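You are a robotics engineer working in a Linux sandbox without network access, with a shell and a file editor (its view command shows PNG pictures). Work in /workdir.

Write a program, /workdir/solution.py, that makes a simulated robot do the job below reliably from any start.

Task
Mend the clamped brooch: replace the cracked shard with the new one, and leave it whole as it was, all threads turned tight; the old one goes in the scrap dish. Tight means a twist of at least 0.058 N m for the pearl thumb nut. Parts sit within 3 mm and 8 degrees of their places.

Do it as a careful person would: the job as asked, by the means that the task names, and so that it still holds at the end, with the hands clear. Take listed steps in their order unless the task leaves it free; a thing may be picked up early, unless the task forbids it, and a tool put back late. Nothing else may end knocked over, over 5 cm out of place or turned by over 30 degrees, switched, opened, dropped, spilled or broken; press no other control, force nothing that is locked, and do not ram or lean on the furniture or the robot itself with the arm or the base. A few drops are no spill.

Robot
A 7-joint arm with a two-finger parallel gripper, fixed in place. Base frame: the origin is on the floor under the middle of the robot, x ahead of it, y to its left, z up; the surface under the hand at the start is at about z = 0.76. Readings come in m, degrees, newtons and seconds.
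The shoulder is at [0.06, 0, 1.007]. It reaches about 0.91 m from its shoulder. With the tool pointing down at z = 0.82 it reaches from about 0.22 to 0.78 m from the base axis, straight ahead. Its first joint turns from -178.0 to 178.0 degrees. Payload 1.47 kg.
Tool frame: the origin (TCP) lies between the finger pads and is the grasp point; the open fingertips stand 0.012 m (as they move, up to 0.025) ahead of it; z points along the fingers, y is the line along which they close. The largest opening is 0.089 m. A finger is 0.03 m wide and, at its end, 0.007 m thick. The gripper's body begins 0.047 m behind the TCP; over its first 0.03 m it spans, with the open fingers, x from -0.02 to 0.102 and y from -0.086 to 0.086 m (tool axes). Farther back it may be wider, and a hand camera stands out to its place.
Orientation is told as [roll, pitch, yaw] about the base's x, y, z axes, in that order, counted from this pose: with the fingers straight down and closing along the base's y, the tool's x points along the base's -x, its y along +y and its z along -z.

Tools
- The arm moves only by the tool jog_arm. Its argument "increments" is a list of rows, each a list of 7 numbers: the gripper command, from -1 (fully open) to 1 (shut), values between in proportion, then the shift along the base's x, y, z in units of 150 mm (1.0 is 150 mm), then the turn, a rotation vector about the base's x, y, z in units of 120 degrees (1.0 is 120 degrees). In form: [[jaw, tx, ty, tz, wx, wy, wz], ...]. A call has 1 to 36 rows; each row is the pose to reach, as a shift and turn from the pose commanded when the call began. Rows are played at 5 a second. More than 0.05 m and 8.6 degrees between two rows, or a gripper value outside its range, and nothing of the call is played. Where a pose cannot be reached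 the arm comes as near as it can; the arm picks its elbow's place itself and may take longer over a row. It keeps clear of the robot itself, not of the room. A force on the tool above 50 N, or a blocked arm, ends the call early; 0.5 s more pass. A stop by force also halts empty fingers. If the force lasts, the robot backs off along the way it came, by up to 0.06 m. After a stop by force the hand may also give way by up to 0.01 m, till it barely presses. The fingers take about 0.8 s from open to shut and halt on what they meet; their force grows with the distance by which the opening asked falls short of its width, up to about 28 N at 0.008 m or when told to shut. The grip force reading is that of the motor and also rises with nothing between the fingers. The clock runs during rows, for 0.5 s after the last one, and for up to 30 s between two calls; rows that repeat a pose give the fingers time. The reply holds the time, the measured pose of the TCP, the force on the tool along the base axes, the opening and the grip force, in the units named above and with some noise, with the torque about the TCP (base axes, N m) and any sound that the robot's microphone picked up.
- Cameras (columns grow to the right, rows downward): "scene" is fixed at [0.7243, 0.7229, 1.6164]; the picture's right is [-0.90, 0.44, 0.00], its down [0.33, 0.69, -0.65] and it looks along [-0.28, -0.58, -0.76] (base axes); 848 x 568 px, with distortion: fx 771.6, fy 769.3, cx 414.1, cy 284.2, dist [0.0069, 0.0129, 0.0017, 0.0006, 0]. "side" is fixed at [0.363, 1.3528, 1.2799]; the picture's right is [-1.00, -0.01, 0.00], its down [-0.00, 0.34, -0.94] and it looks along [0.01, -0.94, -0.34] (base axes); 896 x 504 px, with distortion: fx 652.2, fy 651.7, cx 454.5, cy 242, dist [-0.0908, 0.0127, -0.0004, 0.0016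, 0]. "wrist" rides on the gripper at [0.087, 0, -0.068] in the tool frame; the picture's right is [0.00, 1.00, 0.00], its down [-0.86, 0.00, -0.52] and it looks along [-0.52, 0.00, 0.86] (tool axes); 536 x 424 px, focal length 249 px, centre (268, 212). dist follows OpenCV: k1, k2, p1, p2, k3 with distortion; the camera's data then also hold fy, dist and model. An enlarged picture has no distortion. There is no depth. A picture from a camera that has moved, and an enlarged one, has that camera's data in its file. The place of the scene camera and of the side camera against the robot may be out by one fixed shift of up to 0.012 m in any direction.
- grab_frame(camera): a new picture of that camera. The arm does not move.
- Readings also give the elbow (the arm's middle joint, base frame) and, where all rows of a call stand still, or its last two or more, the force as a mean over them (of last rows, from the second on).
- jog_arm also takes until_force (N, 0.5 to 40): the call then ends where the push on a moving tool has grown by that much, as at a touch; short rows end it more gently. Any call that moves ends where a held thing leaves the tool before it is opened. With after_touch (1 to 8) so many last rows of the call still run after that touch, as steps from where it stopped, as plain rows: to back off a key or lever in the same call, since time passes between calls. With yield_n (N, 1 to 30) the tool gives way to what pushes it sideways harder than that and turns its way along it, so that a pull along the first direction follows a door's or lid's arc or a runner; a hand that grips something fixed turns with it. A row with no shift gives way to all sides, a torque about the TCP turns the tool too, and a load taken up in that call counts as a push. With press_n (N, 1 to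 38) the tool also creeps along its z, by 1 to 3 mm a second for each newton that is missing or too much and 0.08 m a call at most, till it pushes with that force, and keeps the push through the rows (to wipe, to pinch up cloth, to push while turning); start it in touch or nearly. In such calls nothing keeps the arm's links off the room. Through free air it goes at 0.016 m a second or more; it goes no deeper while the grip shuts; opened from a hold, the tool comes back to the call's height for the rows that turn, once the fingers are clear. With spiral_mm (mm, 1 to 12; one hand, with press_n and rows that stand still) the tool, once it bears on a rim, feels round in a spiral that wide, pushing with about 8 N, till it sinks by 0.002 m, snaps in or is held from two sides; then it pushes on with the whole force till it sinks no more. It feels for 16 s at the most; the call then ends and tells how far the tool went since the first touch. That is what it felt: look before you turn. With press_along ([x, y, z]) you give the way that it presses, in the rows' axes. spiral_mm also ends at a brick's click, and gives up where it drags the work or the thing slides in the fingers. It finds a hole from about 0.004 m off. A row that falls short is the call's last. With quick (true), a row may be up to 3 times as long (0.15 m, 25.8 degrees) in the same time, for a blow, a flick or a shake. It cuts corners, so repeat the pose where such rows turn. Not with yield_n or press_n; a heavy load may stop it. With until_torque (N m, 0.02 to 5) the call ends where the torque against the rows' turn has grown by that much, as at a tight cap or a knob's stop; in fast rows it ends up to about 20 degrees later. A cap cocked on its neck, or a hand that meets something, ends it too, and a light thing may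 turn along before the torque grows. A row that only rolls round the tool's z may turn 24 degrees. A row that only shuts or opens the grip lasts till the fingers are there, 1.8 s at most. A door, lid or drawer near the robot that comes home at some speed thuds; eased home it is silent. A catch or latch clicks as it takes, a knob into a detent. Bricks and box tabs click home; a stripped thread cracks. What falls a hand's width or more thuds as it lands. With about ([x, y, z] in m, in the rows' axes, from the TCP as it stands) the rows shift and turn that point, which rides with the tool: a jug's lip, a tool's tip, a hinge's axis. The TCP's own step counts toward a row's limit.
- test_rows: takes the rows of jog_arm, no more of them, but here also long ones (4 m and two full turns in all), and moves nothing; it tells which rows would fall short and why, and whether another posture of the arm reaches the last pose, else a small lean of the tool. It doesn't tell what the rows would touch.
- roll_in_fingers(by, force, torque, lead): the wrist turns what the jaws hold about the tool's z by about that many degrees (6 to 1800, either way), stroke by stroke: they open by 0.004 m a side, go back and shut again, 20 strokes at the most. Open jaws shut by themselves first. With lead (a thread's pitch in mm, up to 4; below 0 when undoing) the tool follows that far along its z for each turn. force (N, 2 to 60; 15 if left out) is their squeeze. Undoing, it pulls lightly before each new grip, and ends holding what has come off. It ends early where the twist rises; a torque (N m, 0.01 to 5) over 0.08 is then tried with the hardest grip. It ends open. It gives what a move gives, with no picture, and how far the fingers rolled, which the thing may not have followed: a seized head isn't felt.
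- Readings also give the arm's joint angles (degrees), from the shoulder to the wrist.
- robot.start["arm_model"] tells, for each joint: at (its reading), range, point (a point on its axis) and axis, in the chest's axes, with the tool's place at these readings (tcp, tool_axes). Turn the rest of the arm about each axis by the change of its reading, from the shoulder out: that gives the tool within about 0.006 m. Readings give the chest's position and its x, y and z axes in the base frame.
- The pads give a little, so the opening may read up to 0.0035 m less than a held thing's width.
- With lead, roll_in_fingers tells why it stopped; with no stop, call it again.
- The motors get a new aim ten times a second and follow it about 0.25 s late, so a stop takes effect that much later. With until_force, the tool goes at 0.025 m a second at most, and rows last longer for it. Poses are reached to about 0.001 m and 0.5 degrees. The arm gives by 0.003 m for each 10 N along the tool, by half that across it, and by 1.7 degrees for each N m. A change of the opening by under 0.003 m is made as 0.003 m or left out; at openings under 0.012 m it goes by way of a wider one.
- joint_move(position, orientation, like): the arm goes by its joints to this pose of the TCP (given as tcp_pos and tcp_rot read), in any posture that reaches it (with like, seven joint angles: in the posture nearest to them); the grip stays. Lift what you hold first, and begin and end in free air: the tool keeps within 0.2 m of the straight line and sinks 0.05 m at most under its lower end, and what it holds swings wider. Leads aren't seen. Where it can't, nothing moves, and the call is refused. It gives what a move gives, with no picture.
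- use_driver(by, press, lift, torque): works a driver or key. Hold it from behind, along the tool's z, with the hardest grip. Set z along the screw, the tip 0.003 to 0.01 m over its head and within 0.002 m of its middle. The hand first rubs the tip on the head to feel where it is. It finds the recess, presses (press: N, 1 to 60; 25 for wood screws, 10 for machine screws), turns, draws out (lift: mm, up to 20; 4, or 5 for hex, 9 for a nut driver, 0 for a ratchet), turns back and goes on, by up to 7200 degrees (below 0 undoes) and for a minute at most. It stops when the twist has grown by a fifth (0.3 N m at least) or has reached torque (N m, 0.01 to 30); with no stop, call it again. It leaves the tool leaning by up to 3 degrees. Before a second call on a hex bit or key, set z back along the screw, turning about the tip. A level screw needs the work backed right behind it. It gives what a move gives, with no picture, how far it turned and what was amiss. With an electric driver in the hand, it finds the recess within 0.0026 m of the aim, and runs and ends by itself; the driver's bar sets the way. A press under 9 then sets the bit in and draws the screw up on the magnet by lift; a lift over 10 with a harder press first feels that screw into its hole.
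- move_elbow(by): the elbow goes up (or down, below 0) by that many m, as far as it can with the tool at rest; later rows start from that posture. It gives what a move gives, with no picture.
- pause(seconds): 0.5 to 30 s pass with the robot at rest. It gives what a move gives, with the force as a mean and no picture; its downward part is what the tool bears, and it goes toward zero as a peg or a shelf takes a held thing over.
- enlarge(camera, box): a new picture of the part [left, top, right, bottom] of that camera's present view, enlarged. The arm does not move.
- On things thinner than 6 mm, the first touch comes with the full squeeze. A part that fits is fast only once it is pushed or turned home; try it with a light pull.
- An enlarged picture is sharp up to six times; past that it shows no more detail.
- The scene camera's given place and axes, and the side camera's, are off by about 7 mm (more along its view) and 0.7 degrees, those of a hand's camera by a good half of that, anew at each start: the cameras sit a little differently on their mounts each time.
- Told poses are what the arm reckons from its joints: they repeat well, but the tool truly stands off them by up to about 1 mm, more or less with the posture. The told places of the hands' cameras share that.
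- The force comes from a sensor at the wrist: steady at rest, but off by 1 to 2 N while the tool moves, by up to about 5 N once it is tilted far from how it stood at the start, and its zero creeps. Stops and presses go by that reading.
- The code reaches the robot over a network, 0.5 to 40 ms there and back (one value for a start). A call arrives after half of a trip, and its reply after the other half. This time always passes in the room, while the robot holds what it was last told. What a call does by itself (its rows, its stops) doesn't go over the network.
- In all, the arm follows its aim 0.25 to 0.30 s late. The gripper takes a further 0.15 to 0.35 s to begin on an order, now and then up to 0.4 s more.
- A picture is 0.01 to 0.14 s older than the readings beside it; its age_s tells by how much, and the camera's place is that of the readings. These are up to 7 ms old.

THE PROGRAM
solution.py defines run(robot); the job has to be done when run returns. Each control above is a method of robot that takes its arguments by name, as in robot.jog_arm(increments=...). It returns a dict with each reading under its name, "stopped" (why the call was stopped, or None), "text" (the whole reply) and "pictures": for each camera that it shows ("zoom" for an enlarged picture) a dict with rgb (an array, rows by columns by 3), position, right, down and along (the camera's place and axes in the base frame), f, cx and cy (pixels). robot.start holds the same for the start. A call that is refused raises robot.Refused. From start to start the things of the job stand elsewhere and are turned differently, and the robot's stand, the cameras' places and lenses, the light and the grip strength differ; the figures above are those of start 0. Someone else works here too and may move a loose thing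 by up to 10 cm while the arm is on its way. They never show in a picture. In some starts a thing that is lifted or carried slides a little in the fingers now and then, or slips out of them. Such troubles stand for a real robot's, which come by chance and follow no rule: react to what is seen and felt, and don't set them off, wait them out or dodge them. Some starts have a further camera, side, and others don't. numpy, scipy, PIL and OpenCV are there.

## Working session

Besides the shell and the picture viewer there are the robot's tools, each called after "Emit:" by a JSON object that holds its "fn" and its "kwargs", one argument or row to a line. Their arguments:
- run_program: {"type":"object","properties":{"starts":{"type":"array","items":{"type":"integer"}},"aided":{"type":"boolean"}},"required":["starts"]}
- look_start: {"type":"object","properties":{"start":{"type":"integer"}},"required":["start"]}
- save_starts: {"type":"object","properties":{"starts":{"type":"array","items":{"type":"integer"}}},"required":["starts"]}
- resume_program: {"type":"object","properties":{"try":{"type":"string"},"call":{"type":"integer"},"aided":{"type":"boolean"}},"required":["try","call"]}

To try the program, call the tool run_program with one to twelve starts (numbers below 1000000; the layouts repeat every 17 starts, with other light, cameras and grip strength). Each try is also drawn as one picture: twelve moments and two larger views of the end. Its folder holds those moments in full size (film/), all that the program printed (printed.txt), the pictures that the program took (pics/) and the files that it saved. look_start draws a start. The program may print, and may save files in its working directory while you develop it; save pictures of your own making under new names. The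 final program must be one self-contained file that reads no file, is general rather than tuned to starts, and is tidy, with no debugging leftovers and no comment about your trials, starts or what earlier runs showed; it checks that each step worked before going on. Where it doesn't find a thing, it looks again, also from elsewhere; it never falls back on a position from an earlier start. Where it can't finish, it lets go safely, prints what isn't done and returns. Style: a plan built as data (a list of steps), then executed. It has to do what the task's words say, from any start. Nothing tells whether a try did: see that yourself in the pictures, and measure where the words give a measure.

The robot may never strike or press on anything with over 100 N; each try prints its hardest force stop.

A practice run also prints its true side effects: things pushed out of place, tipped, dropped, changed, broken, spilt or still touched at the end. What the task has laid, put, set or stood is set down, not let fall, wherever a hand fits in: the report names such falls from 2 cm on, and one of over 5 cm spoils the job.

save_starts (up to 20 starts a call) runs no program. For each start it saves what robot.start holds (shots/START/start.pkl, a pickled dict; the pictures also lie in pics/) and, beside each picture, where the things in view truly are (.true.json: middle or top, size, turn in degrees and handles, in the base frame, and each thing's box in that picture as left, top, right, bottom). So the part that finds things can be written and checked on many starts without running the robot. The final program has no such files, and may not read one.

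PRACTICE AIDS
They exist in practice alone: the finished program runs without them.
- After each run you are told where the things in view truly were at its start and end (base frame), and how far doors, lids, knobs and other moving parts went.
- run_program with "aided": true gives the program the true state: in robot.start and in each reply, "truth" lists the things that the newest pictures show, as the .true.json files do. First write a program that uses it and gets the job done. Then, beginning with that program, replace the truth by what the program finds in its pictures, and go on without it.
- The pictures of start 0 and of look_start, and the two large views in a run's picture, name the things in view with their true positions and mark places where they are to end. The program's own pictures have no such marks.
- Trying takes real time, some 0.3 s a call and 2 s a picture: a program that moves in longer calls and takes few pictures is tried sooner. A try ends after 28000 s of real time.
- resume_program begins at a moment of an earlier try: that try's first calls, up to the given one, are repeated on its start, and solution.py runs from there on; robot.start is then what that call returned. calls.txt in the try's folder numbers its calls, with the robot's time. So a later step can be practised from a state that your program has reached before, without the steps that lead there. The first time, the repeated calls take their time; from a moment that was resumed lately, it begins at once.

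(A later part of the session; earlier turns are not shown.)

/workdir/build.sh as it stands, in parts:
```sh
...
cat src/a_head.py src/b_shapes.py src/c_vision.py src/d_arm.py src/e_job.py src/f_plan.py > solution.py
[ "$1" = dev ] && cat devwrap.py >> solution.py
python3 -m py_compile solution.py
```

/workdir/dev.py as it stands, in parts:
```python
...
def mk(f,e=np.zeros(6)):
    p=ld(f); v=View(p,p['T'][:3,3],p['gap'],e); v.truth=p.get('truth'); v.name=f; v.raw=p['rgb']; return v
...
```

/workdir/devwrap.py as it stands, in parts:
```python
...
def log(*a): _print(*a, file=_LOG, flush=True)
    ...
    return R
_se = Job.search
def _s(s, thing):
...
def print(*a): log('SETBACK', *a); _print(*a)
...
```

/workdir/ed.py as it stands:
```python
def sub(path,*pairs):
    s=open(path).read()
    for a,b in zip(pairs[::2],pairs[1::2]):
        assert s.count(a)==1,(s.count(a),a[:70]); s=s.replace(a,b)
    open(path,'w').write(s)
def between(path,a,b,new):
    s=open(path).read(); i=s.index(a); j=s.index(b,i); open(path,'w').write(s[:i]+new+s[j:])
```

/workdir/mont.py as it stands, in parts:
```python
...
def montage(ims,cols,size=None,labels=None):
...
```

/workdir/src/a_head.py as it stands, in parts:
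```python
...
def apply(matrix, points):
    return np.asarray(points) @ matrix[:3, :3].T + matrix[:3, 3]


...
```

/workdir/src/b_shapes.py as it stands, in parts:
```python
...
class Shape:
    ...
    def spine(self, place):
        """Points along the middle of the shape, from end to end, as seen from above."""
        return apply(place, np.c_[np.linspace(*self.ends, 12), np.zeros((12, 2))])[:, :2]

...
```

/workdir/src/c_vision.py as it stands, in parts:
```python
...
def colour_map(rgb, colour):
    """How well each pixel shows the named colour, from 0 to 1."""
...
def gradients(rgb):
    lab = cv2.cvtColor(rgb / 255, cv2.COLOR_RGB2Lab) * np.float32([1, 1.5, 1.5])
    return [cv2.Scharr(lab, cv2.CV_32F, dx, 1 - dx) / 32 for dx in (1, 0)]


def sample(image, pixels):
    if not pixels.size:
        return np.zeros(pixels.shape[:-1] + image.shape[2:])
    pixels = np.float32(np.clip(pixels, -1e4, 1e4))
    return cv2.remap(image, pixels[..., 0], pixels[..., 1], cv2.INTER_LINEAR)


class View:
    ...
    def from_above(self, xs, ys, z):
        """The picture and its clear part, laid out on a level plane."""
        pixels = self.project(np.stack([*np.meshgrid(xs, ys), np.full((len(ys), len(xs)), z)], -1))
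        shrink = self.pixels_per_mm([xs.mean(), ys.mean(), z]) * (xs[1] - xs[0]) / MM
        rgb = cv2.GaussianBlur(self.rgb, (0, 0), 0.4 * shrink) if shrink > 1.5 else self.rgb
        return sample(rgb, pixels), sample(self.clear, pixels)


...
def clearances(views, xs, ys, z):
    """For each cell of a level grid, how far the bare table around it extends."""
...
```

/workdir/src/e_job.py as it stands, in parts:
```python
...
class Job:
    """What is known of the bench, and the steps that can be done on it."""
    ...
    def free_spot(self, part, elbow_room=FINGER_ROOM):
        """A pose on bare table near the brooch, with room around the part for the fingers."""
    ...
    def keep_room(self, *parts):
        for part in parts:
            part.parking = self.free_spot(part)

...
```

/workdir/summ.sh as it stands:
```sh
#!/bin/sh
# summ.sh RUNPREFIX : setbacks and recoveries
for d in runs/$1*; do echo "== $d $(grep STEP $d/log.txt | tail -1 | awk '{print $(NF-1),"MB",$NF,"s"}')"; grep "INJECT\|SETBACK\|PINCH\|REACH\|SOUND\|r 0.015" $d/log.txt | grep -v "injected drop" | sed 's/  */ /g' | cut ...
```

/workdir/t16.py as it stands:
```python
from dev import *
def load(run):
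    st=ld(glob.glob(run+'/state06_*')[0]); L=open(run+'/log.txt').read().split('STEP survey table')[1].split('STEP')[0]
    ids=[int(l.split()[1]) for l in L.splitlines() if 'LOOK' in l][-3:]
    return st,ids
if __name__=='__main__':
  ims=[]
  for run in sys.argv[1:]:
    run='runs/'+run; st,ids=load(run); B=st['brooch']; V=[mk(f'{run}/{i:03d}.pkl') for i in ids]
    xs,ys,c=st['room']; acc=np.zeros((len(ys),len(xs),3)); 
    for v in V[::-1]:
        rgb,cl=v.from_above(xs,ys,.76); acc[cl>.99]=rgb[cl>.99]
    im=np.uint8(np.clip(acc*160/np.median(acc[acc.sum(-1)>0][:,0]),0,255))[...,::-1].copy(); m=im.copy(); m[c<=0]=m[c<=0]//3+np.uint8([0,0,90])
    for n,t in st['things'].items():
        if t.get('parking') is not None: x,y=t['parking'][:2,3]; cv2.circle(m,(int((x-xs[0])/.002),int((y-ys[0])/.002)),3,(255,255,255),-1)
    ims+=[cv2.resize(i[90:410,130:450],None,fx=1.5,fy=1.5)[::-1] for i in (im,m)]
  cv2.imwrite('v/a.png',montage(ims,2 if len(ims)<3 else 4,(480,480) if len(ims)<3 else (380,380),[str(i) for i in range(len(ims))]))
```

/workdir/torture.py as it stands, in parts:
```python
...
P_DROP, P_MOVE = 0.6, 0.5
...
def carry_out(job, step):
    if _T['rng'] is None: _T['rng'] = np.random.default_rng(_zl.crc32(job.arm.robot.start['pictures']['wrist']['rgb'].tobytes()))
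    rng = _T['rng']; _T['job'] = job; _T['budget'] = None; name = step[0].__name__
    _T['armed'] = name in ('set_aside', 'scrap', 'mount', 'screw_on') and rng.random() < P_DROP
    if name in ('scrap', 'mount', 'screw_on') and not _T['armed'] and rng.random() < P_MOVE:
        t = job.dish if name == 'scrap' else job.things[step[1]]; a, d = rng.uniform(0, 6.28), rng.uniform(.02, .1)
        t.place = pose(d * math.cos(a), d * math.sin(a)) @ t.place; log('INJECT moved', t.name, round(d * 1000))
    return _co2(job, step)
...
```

View /workdir/v/a.png

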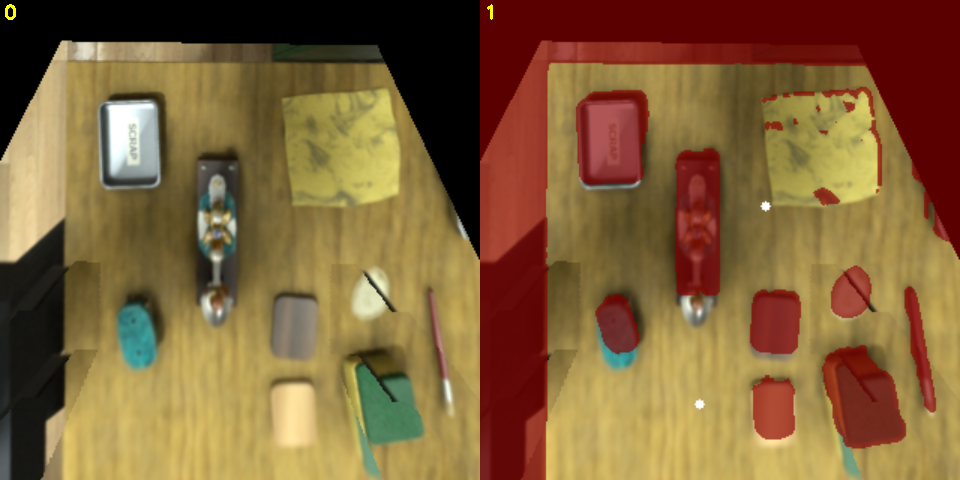

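```bash
cd /workdir && export OMP_NUM_THREADS=1 OPENBLAS_NUM_THREADS=1; cat > t17.py <<'E'
from t16 import *
RUNS=[r for r in sorted(glob.glob('runs/02[57]_*')+glob.glob('runs/03[0-9]_*')) if glob.glob(r+'/state06_*') and glob.glob(r+'/state01_*')]
CLOTH=np.array([(0.140,-0.082),(0.002,-0.096),(0.018,-0.234),(0.155,-0.218)])
def setup(run):
    st,ids=load(run); B=st['brooch']; V=[mk(f'{run}/{i:03d}.pkl') for i in ids]; xs,ys,c=st['room']
    P=apply(B,np.c_[CLOTH,np.zeros(4)])[:,:2]; m=np.zeros(c.shape,np.uint8); cv2.fillConvexPoly(m,np.int32((P-[xs[0],ys[0]])/.002),1)
    return st,V,xs,ys,c,m
if __name__=='__main__':
  for run in RUNS:
    st,V,xs,ys,c,m=setup(run)
    inner=cv2.erode(m,np.ones((9,9)))>0; outer=(cv2.dilate(m,np.ones((11,11)))==0)&(c>.01)
    rgb,cl=V[0].from_above(xs,ys,.76); ok=cl>.99; L=np.log(rgb+8); t=np.diff(L,axis=-1); g=norm(np.concatenate(gradients(rgb),-1),axis=-1)
    rim=ok&(cv2.dilate(m,np.ones((7,7)))>0)&~(cv2.erode(m,np.ones((7,7)))>0)
    med=np.median(t[ok&outer],0); d=t-med
    print(run[5:],'wood',np.median(rgb[ok&outer],0).round(),'tint',med.round(2),'sd',np.percentile(abs(d[ok&outer]),98,axis=0).round(3),'cloth',np.median(d[ok&inner],0).round(3),'dL %.2f'%(np.median(L[ok&inner])-np.median(L[ok&outer])),'g %.1f rim %.1f'%(np.percentile(g[ok&outer],99),np.percentile(g[rim],70)),'bare %.2f'%(c[inner]>0).mean())
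E
timeout 500 python3 t17.py
```

```text
025_start120 wood [148. 125.  72.] tint [-0.16 -0.51] sd [0.03 0.08] cloth [ 0.09 -0.05] dL 0.31 g 3.5 rim 4.4 bare 0.87
025_start141 wood [163. 142.  78.] tint [-0.14 -0.55] sd [0.04 0.09] cloth [ 0.08 -0.05] dL 0.35 g 6.9 rim 5.1 bare 0.83
025_start145 wood [127. 108.  60.] tint [-0.15 -0.55] sd [0.03 0.08] cloth [ 0.09 -0.05] dL 0.36 g 4.0 rim 6.0 bare 0.91
025_start156 wood [139. 124.  76.] tint [-0.1  -0.48] sd [0.05 0.1 ] cloth [ 0.05 -0.09] dL 0.11 g 4.8 rim 5.7 bare 0.89
027_start200 wood [138. 118.  64.] tint [-0.15 -0.56] sd [0.05 0.13] cloth [ 0.06 -0.08] dL 0.06 g 7.1 rim 3.4 bare 0.94
027_start201 wood [130. 103.  55.] tint [-0.21 -0.57] sd [0.04 0.1 ] cloth [ 0.08 -0.07] dL 0.17 g 5.1 rim 5.6 bare 0.91
027_start202 wood [173. 143.  81.] tint [-0.18 -0.53] sd [0.05 0.11] cloth [ 0.08 -0.05] dL 0.27 g 7.0 rim 6.6 bare 0.85
027_start203 wood [130. 107.  59.] tint [-0.18 -0.55] sd [0.04 0.1 ] cloth [ 0.08 -0.07] dL 0.21 g 6.7 rim 4.0 bare 0.88
027_start206 wood [135. 110.  60.] tint [-0.19 -0.56] sd [0.04 0.09] cloth [ 0.09 -0.05] dL 0.30 g 3.9 rim 6.0 bare 0.90
027_start210 wood [142. 123.  68.] tint [-0.14 -0.55] sd [0.04 0.1 ] cloth [ 0.08 -0.06] dL 0.16 g 5.9 rim 4.6 bare 0.91
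027_start211 wood [149. 116.  63.] tint [-0.23 -0.57] sd [0.03 0.09] cloth [ 0.09 -0.06] dL 0.31 g 3.9 rim 5.0 bare 0.89
027_start213 wood [158. 132.  70.] tint [-0.18 -0.58] sd [0.03 0.09] cloth [ 0.09 -0.05] dL 0.32 g 4.1 rim 4.9 bare 0.82
030_start310 wood [145. 122.  70.] tint [-0.16 -0.52] sd [0.04 0.1 ] cloth [ 0.07 -0.09] dL 0.12 g 5.1 rim 4.0 bare 0.90
030_start317 wood [136. 113.  64.] tint [-0.17 -0.52] sd [0.03 0.09] cloth [ 0.09 -0.06] dL 0.25 g 5.9 rim 4.6 bare 0.91
030_start318 wood [129. 105.  57.] tint [-0.18 -0.56] sd [0.04 0.11] cloth [ 0.08 -0.07] dL 0.18 g 5.5 rim 4.7 bare 0.94
030_start320 wood [137. 112.  58.] tint [-0.19 -0.6 ] sd [0.04 0.09] cloth [ 0.08 -0.08] dL 0.14 g 7.2 rim 4.2 bare 0.89
031_start323 wood [117. 101.  55.] tint [-0.14 -0.55] sd [0.04 0.1 ] cloth [ 0.07 -0.08] dL 0.08 g 6.2 rim 3.9 bare 0.95
031_start331 wood [148. 122.  66.] tint [-0.18 -0.57] sd [0.04 0.09] cloth [ 0.07 -0.08] dL 0.05 g 5.5 rim 3.8 bare 0.91
031_start333 wood [143. 126.  77.] tint [-0.13 -0.46] sd [0.06 0.11] cloth [ 0.04 -0.11] dL 0.06 g 5.8 rim 5.1 bare 0.90
031_start334 wood [160. 136.  75.] tint [-0.16 -0.54] sd [0.05 0.11] cloth [ 0.08 -0.05] dL 0.29 g 4.7 rim 5.4 bare 0.88
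```

```bash
cd /workdir && export OMP_NUM_THREADS=1 OPENBLAS_NUM_THREADS=1; python3 - <<'E'
from ed import *
between('src/c_vision.py','def clearances(','    _, labels =','''def clearances(views, xs, ys, z):
    """For each cell of a level grid, how far the bare table around it extends.

    Bare table is plain, and has the hue and about the saturation that most of the wood has.
    """
    votes = np.zeros((len(ys), len(xs)))
    for view in views:
        rgb, clear = view.from_above(xs, ys, z)
        tint = cv2.GaussianBlur(np.diff(np.log(rgb + 8), axis=-1), (0, 0), 1) @ [1, 1j]
        wooden = (clear > 0.99) & (colour_map(rgb, "wood") > 0.5)
        if wooden.any():
            change = tint / complex(np.median(tint[wooden].real), np.median(tint[wooden].imag)) - 1
            plain = norm(np.concatenate(gradients(rgb), -1), axis=-1) < 4
            alike = wooden & plain & (abs(change.real) < 0.27) & (abs(change.imag) < 0.08)
            votes += np.where(alike, 1, -0.9) * (clear > 0.99)
    bare = cv2.medianBlur(np.uint8(votes > 0), 5)
''')
E
cat > t18.py <<'E'
from t17 import *
ims=[]
for k,run in enumerate(RUNS):
    st,V,xs,ys,c0,m=setup(run); c=clearances(V,xs,ys,.76)
    class R: start=ld('shots/0/start.pkl')
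    job=Job(R); job.table,job.brooch,job.room=st['table'],st['brooch'],(xs,ys,c)
    for n,d in st['things'].items(): job.things[n].place=d['place']; job.things[n].seat=d.get('seat')
    T=job.things; job.keep_room(T['spoon'],T['leaf spray'])
    dc=cv2.distanceTransform(1-m,cv2.DIST_L2,5)*2; out=[]; old=[]
    acc=np.zeros((len(ys),len(xs),3))
    for v in V[::-1]:
        rgb,cl=v.from_above(xs,ys,.76); acc[cl>.99]=rgb[cl>.99]
    im=np.uint8(np.clip(acc*160/np.median(acc[acc.sum(-1)>0][:,0]),0,255))[...,::-1].copy(); im[c<=0]=im[c<=0]//2+np.uint8([0,0,90])
    end=ld(glob.glob(run+'/state10_*')[0])['things'] if glob.glob(run+'/state10_*') else None
    for n in ('outer nut','inner nut','leaf spray','spoon'):
        p=T[n].place=job.free_spot(T[n]); q=(T[n].shape.spine(p)-[xs[0],ys[0]])/.002
        out.append((round(float(sample(dc,q[None]).min())-T[n].shape.half_width*1000),round((float(sample(np.float32(c),q[None]).min())-T[n].shape.half_width)*1000)))
        cv2.polylines(im,[np.int32(q)],False,(255,255,255),int(T[n].shape.half_width*1000))
        if end: old.append(round(float(sample(dc,((T[n].shape.spine(end[n]['place'])-[xs[0],ys[0]])/.002)[None]).min())-T[n].shape.half_width*1000))
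    print(run[5:],'cloth bare %.2f'%(c[cv2.erode(m,np.ones((5,5)))>0]>0).mean(),'area %.2f'%((c>.01).sum()/(c0>.01).sum()),'(cloth dist, room)',out,'old',old)
    ims.append(im[60:410,100:450][::-1])
cv2.imwrite('v/a.png',montage(ims[::int(sys.argv[1])][:12],4,(350,350),[r[-3:] for r in RUNS[::int(sys.argv[1])]][:12]))
E
timeout 500 python3 t18.py 2
```

```text
025_start120 cloth bare 0.00 area 0.94 (cloth dist, room) [(206, 47), (250, 41), (272, 49), (219, 47)] old [215, 235, 212, 280]
025_start141 cloth bare 0.00 area 0.96 (cloth dist, room) [(209, 47), (258, 55), (268, 86), (213, 44)] old [220, 234, 212, 285]
025_start145 cloth bare 0.00 area 0.94 (cloth dist, room) [(165, 38), (221, 45), (287, 52), (201, 43)] old []
025_start156 cloth bare 0.00 area 0.93 (cloth dist, room) [(41, 41), (169, 39), (311, 49), (218, 44)] old [36, 234, 221, 281]
027_start200 cloth bare 0.02 area 0.93 (cloth dist, room) [(37, 43), (247, 41), (272, 40), (216, 40)] old [247, 264, -11, 216]
027_start201 cloth bare 0.00 area 0.95 (cloth dist, room) [(46, 39), (204, 46), (271, 42), (221, 45)] old [46, 204, 271, 221]
027_start202 cloth bare 0.00 area 0.95 (cloth dist, room) [(244, 42), (48, 36), (280, 45), (219, 43)] old [238, 48, 280, 219]
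027_start203 cloth bare 0.01 area 0.96 (cloth dist, room) [(49, 41), (268, 39), (210, 40), (221, 42)] old [49, 262, 204, 215]
027_start206 cloth bare 0.00 area 0.95 (cloth dist, room) [(171, 41), (294, 51), (205, 44), (218, 41)] old [171, 294, 205, 213]
027_start210 cloth bare 0.00 area 0.95 (cloth dist, room) [(273, 47), (35, 39), (206, 52), (215, 48)] old [273, 35, 206, 215]
027_start211 cloth bare 0.00 area 0.94 (cloth dist, room) [(265, 37), (327, 107), (203, 40), (225, 46)] old [252, 291, 203, 210]
027_start213 cloth bare 0.00 area 0.96 (cloth dist, room) [(164, 38), (201, 54), (286, 52), (217, 51)] old [164, 281, 203, 217]
030_start310 cloth bare 0.00 area 0.95 (cloth dist, room) [(39, 41), (51, 40), (200, 44), (199, 42)] old [39, 51, 200, 199]
030_start317 cloth bare 0.00 area 0.95 (cloth dist, room) [(277, 43), (322, 43), (207, 48), (220, 48)] old [277, 322, 207, 220]
030_start318 cloth bare 0.00 area 0.93 (cloth dist, room) [(43, 38), (275, 47), (205, 40), (213, 40)] old [50, 275, 205, 213]
030_start320 cloth bare 0.01 area 0.95 (cloth dist, room) [(50, 39), (283, 40), (203, 41), (224, 42)] old [50, 278, 203, 224]
031_start323 cloth bare 0.00 area 0.92 (cloth dist, room) [(34, 40), (43, 42), (303, 55), (206, 50)] old [248, 53, -13, 206]
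031_start331 cloth bare 0.00 area 0.94 (cloth dist, room) [(41, 41), (299, 42), (273, 46), (207, 46)] old []
031_start333 cloth bare 0.00 area 0.91 (cloth dist, room) [(33, 37), (361, 126), (282, 43), (217, 42)] old []
031_start334 cloth bare 0.00 area 0.95 (cloth dist, room) [(280, 42), (46, 37), (211, 42), (224, 44)] old [280, 48, 211, 224]
```

View /workdir/v/a.png

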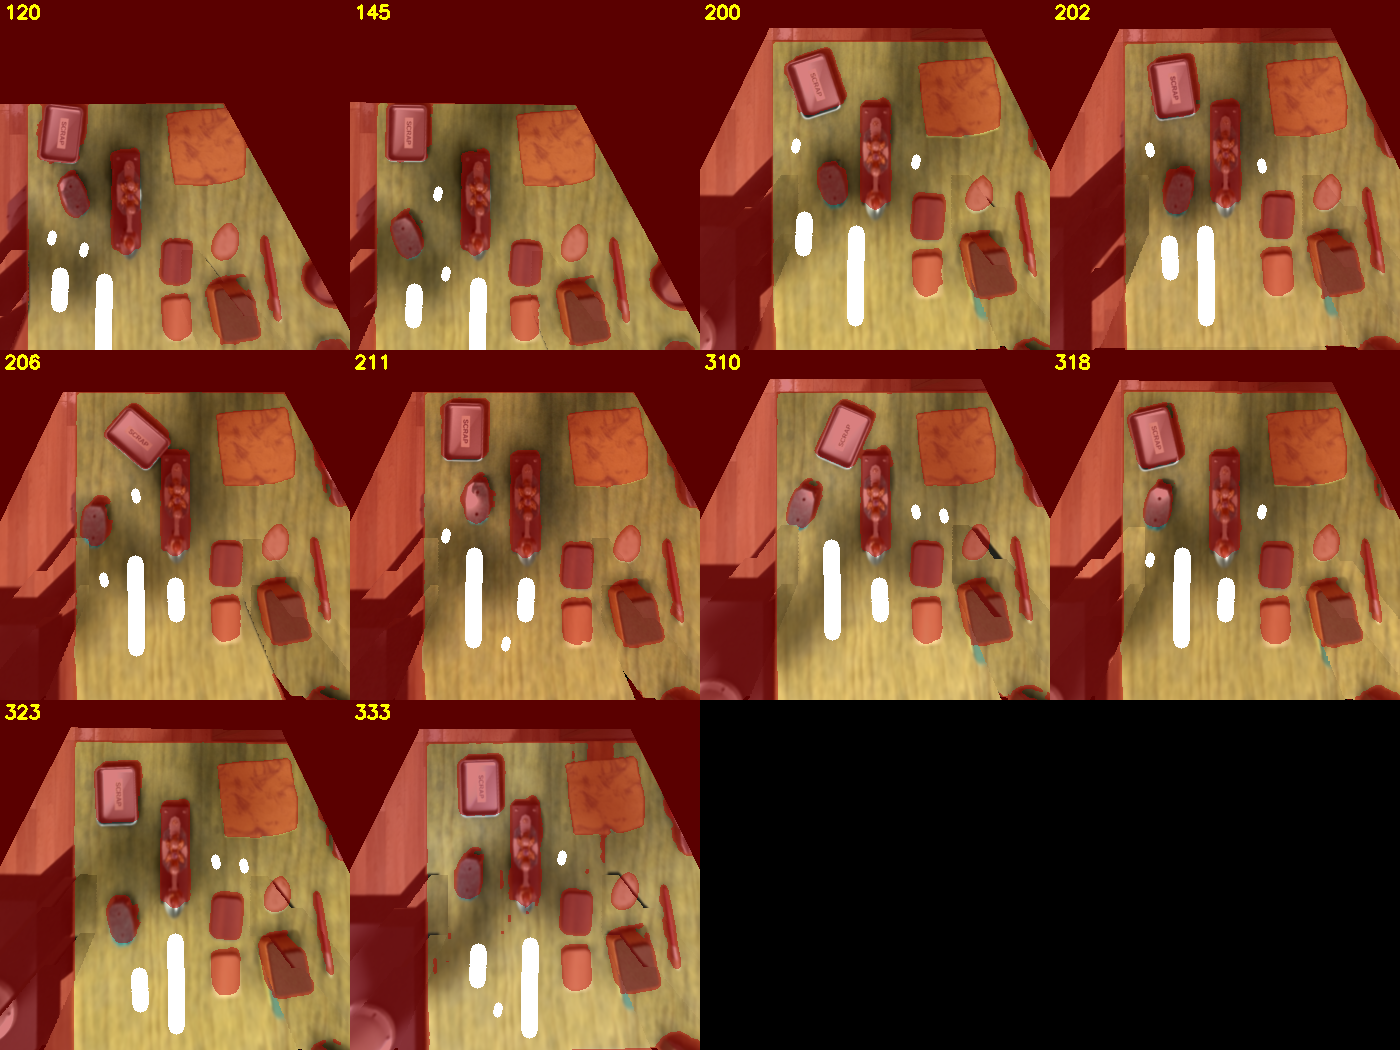

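```bash
cd /workdir && export OMP_NUM_THREADS=1 OPENBLAS_NUM_THREADS=1; sed -i 's/abs(change.imag) < 0.08)/abs(change.imag) < 0.09)/' src/c_vision.py && timeout 500 python3 t18.py 2 | cut -c1-45 | awk '{printf "%s/%s ", $4,$6}'; echo
python3 - <<'E'
from ed import *
sub('torture.py',"rng.random() < P_DROP","rng.random() < (0.9 if 'nut' in step[1] else 0.3)")
sub('devwrap.py',"_se = Job.search","""_ca = calibrate
def calibrate(*a): r = _ca(*a); log('    CAL', round(float(r[2]), 2), r[1]); return r
_se = Job.search""")
E
./build.sh dev && cat torture.py >> solution.py && timeout 550 python3 smoke.py | tail -3 | cut -c1-150
```

```text
0.00/0.94 0.00/0.96 0.00/0.94 0.00/0.94 0.02/0.93 0.00/0.95 0.00/0.95 0.01/0.96 0.00/0.95 0.00/0.95 0.00/0.95 0.00/0.96 0.00/0.95 0.00/0.95 0.00/0.93 0.01/0.95 0.00/0.92 0.00/0.94 0.00/0.94 0.00/0.95 
set aside outer nut: the outer nut is nowhere to be seen
Not done: set aside outer nut, set aside inner nut, set aside leaf spray, set aside spoon, scrap cracked shard, mount new shard, mount spoon, mount le
calls 81 looks 32
```

Emit:
{"fn": "run_program", "kwargs": {
  "starts": [340,344,348,350],
  "aided": true
}}

```text
start 340: the program ran to its end; ended at 1078 s after 527 calls; force stops 0; side effects: none; picture: runs/032_start340/film.png
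truly, at the start (base frame, m): new shard middle [0.352, 0.211, 0.774], turned -79.0 degrees; jewelled spoon middle [0.45, 0.335, 0.798], turned -90.0 degrees; leaf spray middle [0.45, 0.363, 0.806], turned -90.0 degrees; pearl thumb nut middle [0.45, 0.383, 0.811], turned -90.0 degrees; pearl thumb nut middle [0.45, 0.343, 0.811], turned -90.0 degrees; cracked shard middle [0.45, 0.363, 0.793], turned -90.0 degrees; scrap dish top [0.341, 0.446, 0.764], turned -87.0 degrees; shard rest middle [0.352, 0.211, 0.765], turned -83.0 degrees; scrap dish middle [0.341, 0.446, 0.768], turned -87.0 degrees; wood blank middle [0.55, 0.21, 0.763], turned -94.0 degrees; polishing cloth middle [0.61, 0.44, 0.761], its own corners [[0.532, 0.503, 0.761], [0.546, 0.365, 0.761], [0.684, 0.381, 0.761], [0.668, 0.518, 0.761]], 96% lying open; wood blank middle [0.55, 0.1, 0.763], turned -87.0 degrees; sponge middle [0.65, 0.12, 0.776]; pliers middle [0.747, 0.418, 0.768], turned -85.0 degrees
truly, at the end (base frame, m): new shard middle [0.45, 0.362, 0.793], turned -90.0 degrees; jewelled spoon middle [0.45, 0.335, 0.798], turned -90.0 degrees; leaf spray middle [0.45, 0.362, 0.806], turned -90.0 degrees; pearl thumb nut middle [0.45, 0.383, 0.811], turned -32.0 degrees; pearl thumb nut middle [0.45, 0.343, 0.811], turned 77.0 degrees; cracked shard middle [0.34, 0.447, 0.767], turned -89.0 degrees; scrap dish top [0.34, 0.446, 0.764], turned -87.0 degrees; scrap dish middle [0.34, 0.446, 0.768], turned -87.0 degrees; polishing cloth middle [0.61, 0.44, 0.761], its own corners [[0.532, 0.503, 0.761], [0.546, 0.365, 0.761], [0.684, 0.381, 0.761], [0.668, 0.518, 0.761]], 96% lying open; shard rest middle [0.352, 0.211, 0.765], turned -83.0 degrees; wood blank middle [0.55, 0.21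, 0.763], turned -94.0 degrees; wood blank middle [0.55, 0.1, 0.763], turned -87.0 degrees; pliers middle [0.747, 0.418, 0.768], turned -85.0 degrees; sponge middle [0.65, 0.12, 0.776]; glue brush middle [0.735, 0.18, 0.765], turned -82.0 degrees; dial middle [0.85, 0.47, 0.808], turned to 0.0 degrees (shut 0.0, open 355.0)
truly, parts that move: dial turns from 0 (shut) to 355 (open) degrees: 0 at the start, 0 to 0 on the way, 0 at the end; cement box flap turns from 0 (shut) to 150 (open) degrees: -0 at the start, -0 to -0 on the way, -0 at the end
set aside inner nut: injected drop
mount new shard: injected drop
screw on inner nut: injected drop
screw on outer nut: injected drop
The brooch is mended.

start 344: the program ran to its end; ended at 522 s after 262 calls; force stops 0; side effects: none; picture: runs/032_start344/film.png
truly, at the start (base frame, m): new shard middle [0.261, 0.428, 0.774], turned -107.0 degrees; jewelled spoon middle [0.4, 0.435, 0.798], turned -90.0 degrees; leaf spray middle [0.4, 0.463, 0.806], turned -90.0 degrees; pearl thumb nut middle [0.4, 0.483, 0.811], turned -90.0 degrees; pearl thumb nut middle [0.4, 0.443, 0.811], turned -90.0 degrees; cracked shard middle [0.4, 0.463, 0.793], turned -90.0 degrees; scrap dish top [0.34, 0.562, 0.764], turned 67.0 degrees; shard rest middle [0.261, 0.428, 0.765], turned -111.0 degrees; scrap dish middle [0.34, 0.562, 0.768], turned 67.0 degrees
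truly, at the end (base frame, m): new shard middle [0.261, 0.428, 0.774], turned -107.0 degrees; jewelled spoon middle [0.4, 0.435, 0.798], turned -90.0 degrees; leaf spray middle [0.4, 0.463, 0.806], turned -90.0 degrees; pearl thumb nut middle [0.506, 0.41, 0.768], turned 160.0 degrees; pearl thumb nut middle [0.344, 0.524, 0.772], turned -113.0 degrees; cracked shard middle [0.4, 0.463, 0.793], turned -90.0 degrees; scrap dish top [0.34, 0.562, 0.764], turned 67.0 degrees; scrap dish middle [0.34, 0.562, 0.768], turned 67.0 degrees; shard rest middle [0.261, 0.428, 0.765], turned -111.0 degrees; polishing cloth middle [0.56, 0.54, 0.761], its own corners [[0.482, 0.603, 0.761], [0.496, 0.465, 0.761], [0.634, 0.481, 0.761], [0.618, 0.618, 0.761]], 96% lying open; wood blank middle [0.5, 0.31, 0.763], turned -94.0 degrees; pliers middle [0.698, 0.518, 0.768], turned -85.0 degrees; wood blank middle [0.5, 0.2, 0.763], turned -87.0 degrees; sponge middle [0.6, 0.22, 0.776]
truly, parts that move: dial turns from 0 (shut) to 355 (open) degrees: 0 at the start, 0 to 0 on the way, 0 at the end; cement box flap turns from 0 (shut) to 150 (open) degrees: -0 at the start, -0 to -0 on the way, -0 at the end
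set aside outer nut: injected drop
set aside inner nut: injected drop
set aside inner nut: the fingers met something above the inner nut
set aside inner nut: the fingers met something above the inner nut
set aside inner nut: the fingers met something above the inner nut
set aside inner nut: the fingers met something above the inner nut
Not done: set aside inner nut, set aside leaf spray, set aside spoon, scrap cracked shard, mount new shard, mount spoon, mount leaf spray, screw on inner nut, screw on outer nut, prove tight inner nut, prove tight outer nut, inspect

start 348: the program ran to its end; ended at 1225 s after 660 calls; force stops 0; side effects: none; picture: runs/032_start348/film.png
truly, at the start (base frame, m): new shard middle [0.363, 0.296, 0.774], turned -71.0 degrees; jewelled spoon middle [0.45, 0.385, 0.798], turned -90.0 degrees; leaf spray middle [0.45, 0.413, 0.806], turned -90.0 degrees; pearl thumb nut middle [0.45, 0.433, 0.811], turned -90.0 degrees; pearl thumb nut middle [0.45, 0.393, 0.811], turned -90.0 degrees; cracked shard middle [0.45, 0.413, 0.793], turned -90.0 degrees; scrap dish top [0.337, 0.494, 0.764], turned -87.0 degrees; scrap dish middle [0.337, 0.494, 0.768], turned -87.0 degrees
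truly, at the end (base frame, m): new shard middle [0.451, 0.414, 0.793], turned -90.0 degrees; jewelled spoon middle [0.451, 0.385, 0.798], turned -90.0 degrees; leaf spray middle [0.451, 0.413, 0.806], turned -90.0 degrees; pearl thumb nut middle [0.354, -0.029, 0.768], turned -106.0 degrees; pearl thumb nut middle [0.45, 0.393, 0.811], turned -109.0 degrees; cracked shard middle [0.338, 0.494, 0.767], turned -89.0 degrees; scrap dish top [0.337, 0.494, 0.764], turned -87.0 degrees; wood blank middle [0.55, 0.15, 0.763], turned -87.0 degrees; wood blank middle [0.55, 0.26, 0.763], turned -94.0 degrees; shard rest middle [0.363, 0.296, 0.765], turned -75.0 degrees; sponge middle [0.65, 0.17, 0.776]; cement box flap middle [0.72, -0.004, 0.771], turned to -0.0 degrees (shut 0.0, open 150.0); glue brush middle [0.735, 0.23, 0.765], turned -82.0 degrees; cement box middle [0.767, -0.027, 0.783], turned -27.0 degrees; paper sheet middle [0.68, -0.202, 0.76], its own corners [[0.541, -0.024, 0.76], [0.541, -0.38, 0.76], [0.82, -0.38, 0.76], [0.82, -0.024, 0.76]], 100% lying open; scrap dish middle [0.337, 0.494, 0.768], turned -87.0 degrees
truly, parts that move: dial turns from 0 (shut) to 355 (open) degrees: 0 at the start, 0 to 0 on the way, 0 at the end; cement box flap turns from 0 (shut) to 150 (open) degrees: -0 at the start, -0 to -0 on the way, -0 at the end
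set aside outer nut: injected drop
set aside inner nut: injected drop
screw on inner nut: injected drop
screw on outer nut: injected drop
screw on outer nut: the outer nut still lies askew
screw on outer nut: the outer nut still lies askew
screw on outer nut: the outer nut is nowhere to be seen
screw on outer nut: the outer nut is nowhere to be seen
Not done: screw on outer nut, prove tight inner nut, prove tight outer nut, inspect

start 350: the program ran to its end; ended at 1061 s after 523 calls; force stops 0; side effects: none; picture: runs/032_start350/film.png
truly, at the start (base frame, m): new shard middle [0.293, 0.34, 0.774], turned -97.0 degrees; jewelled spoon middle [0.4, 0.385, 0.798], turned -90.0 degrees; leaf spray middle [0.4, 0.413, 0.806], turned -90.0 degrees; pearl thumb nut middle [0.4, 0.433, 0.811], turned -90.0 degrees; pearl thumb nut middle [0.4, 0.393, 0.811], turned -90.0 degrees; cracked shard middle [0.4, 0.413, 0.793], turned -90.0 degrees; scrap dish top [0.314, 0.51, 0.764], turned -89.0 degrees; wood blank middle [0.5, 0.15, 0.763], turned -87.0 degrees; sponge middle [0.6, 0.17, 0.776]; wood blank middle [0.5, 0.26, 0.763], turned -94.0 degrees; cement box flap middle [0.67, -0.004, 0.771], turned to -0.0 degrees (shut 0.0, open 150.0); shard rest middle [0.293, 0.34, 0.765], turned -101.0 degrees; cement box middle [0.717, -0.028, 0.783], turned -27.0 degrees
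truly, at the end (base frame, m): new shard middle [0.4, 0.413, 0.793], turned -90.0 degrees; jewelled spoon middle [0.4, 0.386, 0.798], turned -89.0 degrees; leaf spray middle [0.4, 0.413, 0.806], turned -90.0 degrees; pearl thumb nut middle [0.4, 0.433, 0.811], turned 143.0 degrees; pearl thumb nut middle [0.4, 0.393, 0.811], turned -22.0 degrees; cracked shard middle [0.311, 0.51, 0.767], turned -93.0 degrees; scrap dish top [0.311, 0.51, 0.764], turned -91.0 degrees; shard rest middle [0.293, 0.34, 0.765], turned -101.0 degrees; scrap dish middle [0.311, 0.51, 0.768], turned -91.0 degrees; polishing cloth middle [0.56, 0.49, 0.761], its own corners [[0.482, 0.553, 0.761], [0.496, 0.415, 0.761], [0.634, 0.431, 0.761], [0.618, 0.568, 0.761]], 96% lying open; wood blank middle [0.5, 0.26, 0.763], turned -94.0 degrees; wood blank middle [0.5, 0.15, 0.763], turned -87.0 degrees; pliers middle [0.698, 0.468, 0.768], turned -85.0 degrees; sponge middle [0.6, 0.17, 0.776]; glue brush middle [0.685, 0.23, 0.765], turned -82.0 degrees; dial middle [0.8, 0.52, 0.808], turned to 0.0 degrees (shut 0.0, open 355.0)
truly, parts that move: cement box flap turns from 0 (shut) to 150 (open) degrees: -0 at the start, -0 to -0 on the way, -0 at the end; dial turns from 0 (shut) to 355 (open) degrees: 0 at the start, 0 to 0 on the way, 0 at the end
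set aside outer nut: injected drop
scrap cracked shard: injected drop
screw on outer nut: injected drop
The brooch is mended.
```

```bash
cd /workdir && ./summ.sh 032 | cut -c1-135; grep -h "CAL" runs/032_*/log.txt
```

```text
== runs/032_start340 297 MB 1076.1 s
INJECT drop inner nut at [-40.2 -89.9 72.6]
 ANYHOW r 0.015 [0.91, 0.91, 0.4, 0.39, 0.36] [540.9 322.6 765.1] yaw 60 tilt 0 n [ 0. 0. 100.]
 PINCH at [ 0. -0. 6.7] open 27 roll 0 turn -45 lay 0 room 4.7
INJECT drop new shard at [-60.5 39.2 72.7]
 ANYHOW r 0.015 [0.87, 0.87, 0.78, 0.78, 0.74] [417. 301.9 773.6] yaw 88 tilt 25 n [-42.4 -0.2 90.5]
 PINCH at [-0. 3.5 -4.3] open 89 roll 1 turn 88 lay 25 room 2.3
INJECT drop inner nut at [ -51.2 -135.6 69.5]
 ANYHOW r 0.015 [0.75, 0.74, 0.57, 0.5, 0.47] [597.8 314.4 766.3] yaw 0 tilt 90 n [99.3 11.6 0. ]
 PINCH at [-1.2 -0. 5.5] open 27 roll 0 turn -84 lay 60 room 5.4
 PINCH at [-0. -0. 6.7] open 27 roll 0 turn -45 lay 0 room 4.6
INJECT drop outer nut at [-442.5 105.4 46.9]
 ANYHOW r 0.015 [0.89, 0.87, 0.56, 0.54, 0.49] [346.4 -79.9 764.9] yaw -165 tilt 0 n [ 0. 0. 100.]
SETBACK The brooch is mended.
== runs/032_start344 295 MB 518.0 s
INJECT drop outer nut at [ -5. -36.1 73.8]
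 ANYHOW r 0.015 [0.8, 0.77, 0.46, 0.44, 0.43] [436. 457.9 765.9] yaw -165 tilt 0 n [ 0. 0. 100.]
 PINCH at [ 0. -0. 6.7] open 27 roll 0 turn -90 lay 0 room 6.1
INJECT drop inner nut at [80.6 98.8 71.8]
 ANYHOW r 0.015 [0.47, 0.46, 0.45, 0.43, 0.43] [353.7 622.5 769.2] yaw -120 tilt 90 n [-37.6 -92.7 0. ]
 ANYHOW r 0.015 [0.48, 0.47, 0.47, 0.45, 0.41] [367.4 616.2 768. ] yaw -120 tilt 90 n [-38.7 -92.2 0. ]
 ANYHOW r 0.015 [0.8, 0.68, 0.56, 0.52, 0.46] [346.6 523. 771.3] yaw 165 tilt 90 n [-91.7 39.8 0. ]
 PINCH at [-1.2 -0. 5.5] open 27 roll 0 turn 66 lay 60 room -4.1
SETBACK set aside inner nut: the fingers met something above the inner nut
 ANYHOW r 0.015 [0.79, 0.56, 0.47, 0.45, 0.44] [346.6 523.2 771.8] yaw 165 tilt 90 n [-91.6 40.1 0. ]
 PINCH at [-1.2 -0. 5.5] open 27 roll 0 turn 66 lay 60 room -3.6
SETBACK set aside inner nut: the fingers met something above the inner nut
 ANYHOW r 0.015 [0.77, 0.69, 0.55, 0.44, 0.44] [346.7 523. 771.7] yaw 165 tilt 90 n [-92.4 38.2 0. ]
 PINCH at [-1.2 -0. 5.5] open 27 roll 0 turn 67 lay 60 room -3.7
SETBACK set aside inner nut: the fingers met something above the inner nut
 ANYHOW r 0.015 [0.78, 0.53, 0.46, 0.43, 0.42] [346.5 523.1 771.1] yaw 165 tilt 90 n [-91.8 39.6 0. ]
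 PINCH at [-1.2 -0. 5.5] open 27 roll 0 turn 67 lay 60 room -4.3
SETBACK set aside inner nut: the fingers met something above the inner nut
SETBACK Not done: set aside inner nut, set aside leaf spray, set aside spoon, scrap cracked shard, mount new shard, mount spoon, mount 
== runs/032_start348 295 MB 1221.5 s
INJECT drop outer nut at [ 8. -13. 75.]
 ANYHOW r 0.015 [0.87, 0.85, 0.46, 0.43, 0.42] [508.3 388.5 765.6] yaw 75 tilt 0 n [ 0. 0. 100.]
 PINCH at [-0. 0. 6.7] open 27 roll 0 turn 90 lay 0 room 5.2
INJECT drop inner nut at [-136.3 98.5 72. ]
 ANYHOW r 0.015 [0.68, 0.55, 0.53, 0.44, 0.44] [343.4 273.4 768.1] yaw -150 tilt 90 n [-91.2 -41. 0. ]
 PINCH at [-1.2 -0. 5.5] open 27 roll 0 turn 114 lay 60 room -10.2
INJECT moved scrap dish 31
 ANYHOW r 0.015 [0.85, 0.61, 0.42, 0.39, 0.36] [337.8 493.7 765.2] yaw -87 tilt 1 n [ 1.8 -0.7 100. ]
INJECT moved spoon 85
 ANYHOW r 0.015 [0.89, 0.89, 0.89, 0.89, 0.59] [453.6 125.3 768.7] yaw 90 tilt 2 n [ 0.2 3.8 99.9]
INJECT drop inner nut at [-77.8 48.8 70.7]
 ANYHOW r 0.015 [0.91, 0.9, 0.46, 0.42, 0.4] [401.1 335. 765.6] yaw -15 tilt 0 n [ 0. 0. 100.]
INJECT drop outer nut at [-30. -56.2 71.1]
 ANYHOW r 0.015 [0.77, 0.77, 0.57, 0.48, 0.48] [496.4 369.8 767. ] yaw 180 tilt 90 n [-82.8 56.1 0. ]
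 PINCH at [-1.2 0. 5.5] open 27 roll 0 turn -124 lay 20 room 2.0
 ANYHOW r 0.015 [0.66, 0.51, 0.48, 0.43, 0.41] [356.4 -38.6 763.8] yaw 60 tilt 180 n [ -0. -0. -100.]
SETBACK screw on outer nut: the outer nut still lies askew
 ANYHOW r 0.015 [0.59, 0.51, 0.47, 0.44, 0.42] [356.2 -37.1 767.2] yaw -75 tilt 180 n [ -0. 0. -100.]
 PINCH at [-0. 0. 4.3] open 27 roll 0 turn 15 lay 60 room 5.7
 ANYHOW r 0.015 [0.73, 0.67, 0.67, 0.46, 0.43] [357.6 -33.7 771.4] yaw 105 tilt 180 n [ 0. -0. -100.]
SETBACK screw on outer nut: the outer nut still lies askew
 ANYHOW r 0.015 [0.73, 0.68, 0.67, 0.48, 0.41] [357.8 -33.9 771.2] yaw 105 tilt 180 n [ 0. -0. -100.]
 PINCH at [ 0. -0. 4.3] open 27 roll 0 turn 105 lay 60 room 9.7
 ANYHOW r 0.015 [0.55, 0.54, 0.48, 0.46, 0.45] [354.5 -27.9 765.4] yaw 180 tilt 180 n [ 0. 0. -100.]
 ANYHOW r 0.015 [0.42, 0.42, 0.38, 0.37, 0.29] [358. -6.5 799. ] yaw -135 tilt 180 n [ 0. 0. -100.]
SETBACK screw on outer nut: the outer nut is nowhere to be seen
 ANYHOW r 0.015 [0.57, 0.54, 0.48, 0.45, 0.45] [354.6 -27.8 765.6] yaw -165 tilt 180 n [ 0. 0. -100.]
SETBACK screw on outer nut: the outer nut is nowhere to be seen
SETBACK Not done: screw on outer nut, prove tight inner nut, prove tight outer nut, inspect
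== runs/032_start350 296 MB 1059.6 s
INJECT drop outer nut at [-17.4 -41.6 72.1]
 ANYHOW r 0.015 [0.81, 0.78, 0.45, 0.4, 0.4] [441.4 405.7 766.5] yaw 75 tilt 0 n [ 0. 0. 100.]
 PINCH at [-0. -0. 6.7] open 27 roll 0 turn -90 lay 0 room 6.4
INJECT drop cracked shard at [16.4 28.9 76.4]
 ANYHOW r 0.015 [0.73, 0.72, 0.64, 0.64, 0.64] [364.4 431. 773.5] yaw 85 tilt 24 n [-40. -0.6 91.7]
 ANYHOW r 0.015 [0.73, 0.72, 0.64, 0.62, 0.61] [364.4 430.6 773. ] yaw 85 tilt 23 n [-39.5 -0.8 91.9]
 PINCH at [ 0. 3.3 -4.4] open 89 roll 3 turn 85 lay 23 room 1.2
INJECT moved spoon 86
 ANYHOW r 0.015 [0.91, 0.91, 0.91, 0.91, 0.65] [338.6 148.6 768.2] yaw 90 tilt 2 n [-0.7 3.7 99.9]
INJECT moved inner nut 52
 ANYHOW r 0.015 [0.88, 0.86, 0.48, 0.47, 0.37] [538.6 352.2 764.4] yaw 135 tilt 0 n [ 0. 0. 100.]
INJECT drop outer nut at [ -6. -27.8 69.1]
 ANYHOW r 0.015 [0.77, 0.56, 0.49, 0.47, 0.41] [515.3 401. 766.6] yaw 180 tilt 90 n [-99.6 8.7 0. ]
 PINCH at [-1.2 -0. 5.5] open 27 roll 0 turn 85 lay 60 room 6.0
SETBACK The brooch is mended.
    CAL 0.67 [ 1.2  2.4  2.5  0.1  0.3 -0.1]
    CAL 0.68 [-1.3 -1.1 -1.7 -0.6  0.2 -0.6]
    CAL 0.67 [-0.3  0.6  3.4  0.2 -0.3 -0.1]
    CAL 0.66 [-0.9 -3.1  6.1 -0.2  0.1 -0.1]
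```

```bash
cd /workdir && sed -n '/INJECT drop outer nut at \[-30/,$p' runs/032_start348/log.txt | grep "ANYHOW\|TRUTH\|PINCH\|LOOK\|find NUT" | awk '/LOOK/{printf "%s ",$2; next}{print substr($0,4,135)}' | head -40
```

```text
81 82 83  ANYHOW r 0.1 [0.73, 0.67, 0.66, 0.54, 0.52] [496.2 369.8 767.5] yaw 150 tilt 90 n [-83.7  54.6   0. ]
84 85 86  ANYHOW r 0.015 [0.77, 0.77, 0.57, 0.48, 0.48] [496.4 369.8 767. ] yaw 180 tilt 90 n [-82.8  56.1   0. ]
 TRUTH [([0.494, 0.372, 0.768], -126.0, 90), ([0.45, 0.393, 0.811], -109.0, 0)]
 PINCH at [-1.2  0.   5.5] open 27 roll 0 turn -124 lay 20 room 2.0
87  find NUT [0.6, 0.52, 0.21, 0.04] 0.5 [356.3 -42.3 760.1] [-10.8   1.5   0. ]
88 89 90  ANYHOW r 0.1 [0.69, 0.58, 0.55, 0.46, 0.46] [356.4 -38.3 764.6] yaw 60 tilt 180 n [  -0.   -0. -100.]
91 92 93  ANYHOW r 0.015 [0.66, 0.51, 0.48, 0.43, 0.41] [356.4 -38.6 763.8] yaw 60 tilt 180 n [  -0.   -0. -100.]
 TRUTH [([0.356, -0.042, 0.768], -69.0, 130), ([0.45, 0.393, 0.811], -109.0, 0)]
94 95 96  ANYHOW r 0.1 [0.67, 0.58, 0.53, 0.52, 0.43] [356.4 -38.4 764.8] yaw -105 tilt 180 n [   0.    0. -100.]
97 98 99  ANYHOW r 0.015 [0.59, 0.51, 0.47, 0.44, 0.42] [356.2 -37.1 767.2] yaw -75 tilt 180 n [  -0.    0. -100.]
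 TRUTH [([0.356, -0.042, 0.768], -69.0, 130), ([0.45, 0.393, 0.811], -109.0, 0)]
 PINCH at [-0.   0.   4.3] open 27 roll 0 turn 15 lay 60 room 5.7
100  find NUT [0.59, 0.42, 0.41, 0.08] 0.5 [357.7 -36.5 760.1] [-5. -0.  0.]
101 102 103  ANYHOW r 0.1 [0.77, 0.75, 0.66, 0.66, 0.42] [357.7 -33.8 771.4] yaw 120 tilt 180 n [   0.   -0. -100.]
104 105 106  ANYHOW r 0.015 [0.73, 0.67, 0.67, 0.46, 0.43] [357.6 -33.7 771.4] yaw 105 tilt 180 n [   0.   -0. -100.]
 TRUTH [([0.358, -0.033, 0.768], -97.0, 180), ([0.45, 0.393, 0.811], -109.0, 0)]
107 108 109  ANYHOW r 0.1 [0.79, 0.67, 0.67, 0.51, 0.46] [357.6 -33.9 770.8] yaw 45 tilt 180 n [  -0.   -0. -100.]
110 111 112  ANYHOW r 0.015 [0.73, 0.68, 0.67, 0.48, 0.41] [357.8 -33.9 771.2] yaw 105 tilt 180 n [   0.   -0. -100.]
 TRUTH [([0.358, -0.033, 0.768], -97.0, 180), ([0.45, 0.393, 0.811], -109.0, 0)]
 PINCH at [ 0.  -0.   4.3] open 27 roll 0 turn 105 lay 60 room 9.7
113  find NUT [0.43, 0.41, 0.36, 0.16] 0.58 [357.2 -29.2 760.1] [2.4 0.5 0. ]
114 115 116  ANYHOW r 0.1 [0.52, 0.49, 0.47, 0.46, 0.46] [356.  -27.6 770.3] yaw -45 tilt 180 n [  -0.    0. -100.]
117 118 119  ANYHOW r 0.015 [0.55, 0.54, 0.48, 0.46, 0.45] [354.5 -27.9 765.4] yaw 180 tilt 180 n [   0.    0. -100.]
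120 121 122  ANYHOW r 0.1 [0.31, 0.31, 0.3, 0.29, 0.28] [248.  -11.8 770.6] yaw 180 tilt 90 n [-99.9  -4.6   0. ]
123 124 125  ANYHOW r 0.1 [0.36, 0.33, 0.3, 0.3, 0.29] [547.7 -28.6 760.1] yaw -90 tilt 90 n [  -1.7 -100.     0. ]
126 127 128  ANYHOW r 0.1 [0.3, 0.3, 0.28, 0.27, 0.27] [ 262.7 -118.8  802.4] yaw -90 tilt 180 n [   0.    0. -100.]
129 130 131  ANYHOW r 0.1 [0.35, 0.35, 0.35, 0.34, 0.31] [ 401.6 -140.8  757.7] yaw -90 tilt 180 n [   0.    0. -100.]
132 133 134  ANYHOW r 0.1 [0.3, 0.28, 0.24, 0.23, 0.23] [258.   78.4 772.6] yaw 180 tilt 90 n [-99.5 -10.    0. ]
135 136 137  ANYHOW r 0.1 [0.46, 0.45, 0.41, 0.4, 0.38] [368.2   3.2 800.2] yaw -135 tilt 180 n [   0.    0. -100.]
138 139 140  ANYHOW r 0.015 [0.42, 0.42, 0.38, 0.37, 0.29] [358.   -6.5 799. ] yaw -135 tilt 180 n [   0.    0. -100.]
 TRUTH [([0.354, -0.029, 0.768], -106.0, 129), ([0.45, 0.393, 0.811], -109.0, 0)]
141  find NUT [0.44, 0.44, 0.46, 0.15] 0.58 [357.3 -29.7 760.1] [1.9 0.5 0. ]
142 143 144  ANYHOW r 0.1 [0.54, 0.5, 0.5, 0.48, 0.48] [355.3 -29.7 768. ] yaw -45 tilt 180 n [  -0.    0. -100.]
145 146 147  ANYHOW r 0.015 [0.57, 0.54, 0.48, 0.45, 0.45] [354.6 -27.8 765.6] yaw -165 tilt 180 n [   0.    0. -100.]
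148 149 150  ANYHOW r 0.1 [0.34, 0.31, 0.31, 0.31, 0.3] [252.9 -49.7 766.1] yaw -165 tilt 90 n [-95.4 -30.1   0. ]
151 152 153  ANYHOW r 0.1 [0.34, 0.33, 0.3, 0.3, 0.29] [548.1 -28.4 760.2] yaw -90 tilt 90 n [  -2.7 -100.     0. ]
154 155 156  ANYHOW r 0.1 [0.31, 0.3, 0.26, 0.26, 0.26] [ 262.6 -118.9  801.8] yaw -90 tilt 180 n [   0.    0. -100.]
157 158 159  ANYHOW r 0.1 [0.37, 0.35, 0.34, 0.34, 0.33] [ 400.6 -139.   756.3] yaw -90 tilt 180 n [   0.    0. -100.]
160 161 162  ANYHOW r 0.1 [0.31, 0.28, 0.27, 0.24, 0.24] [321.3  18.9 814.2] yaw -75 tilt 0 n [  0.   0. 100.]
163 164 165  ANYHOW r 0.1 [0.44, 0.44, 0.43, 0.42, 0.41] [538.7 104.5 762.1] yaw 90 tilt 90 n [-5.4 99.9  0. ]
```

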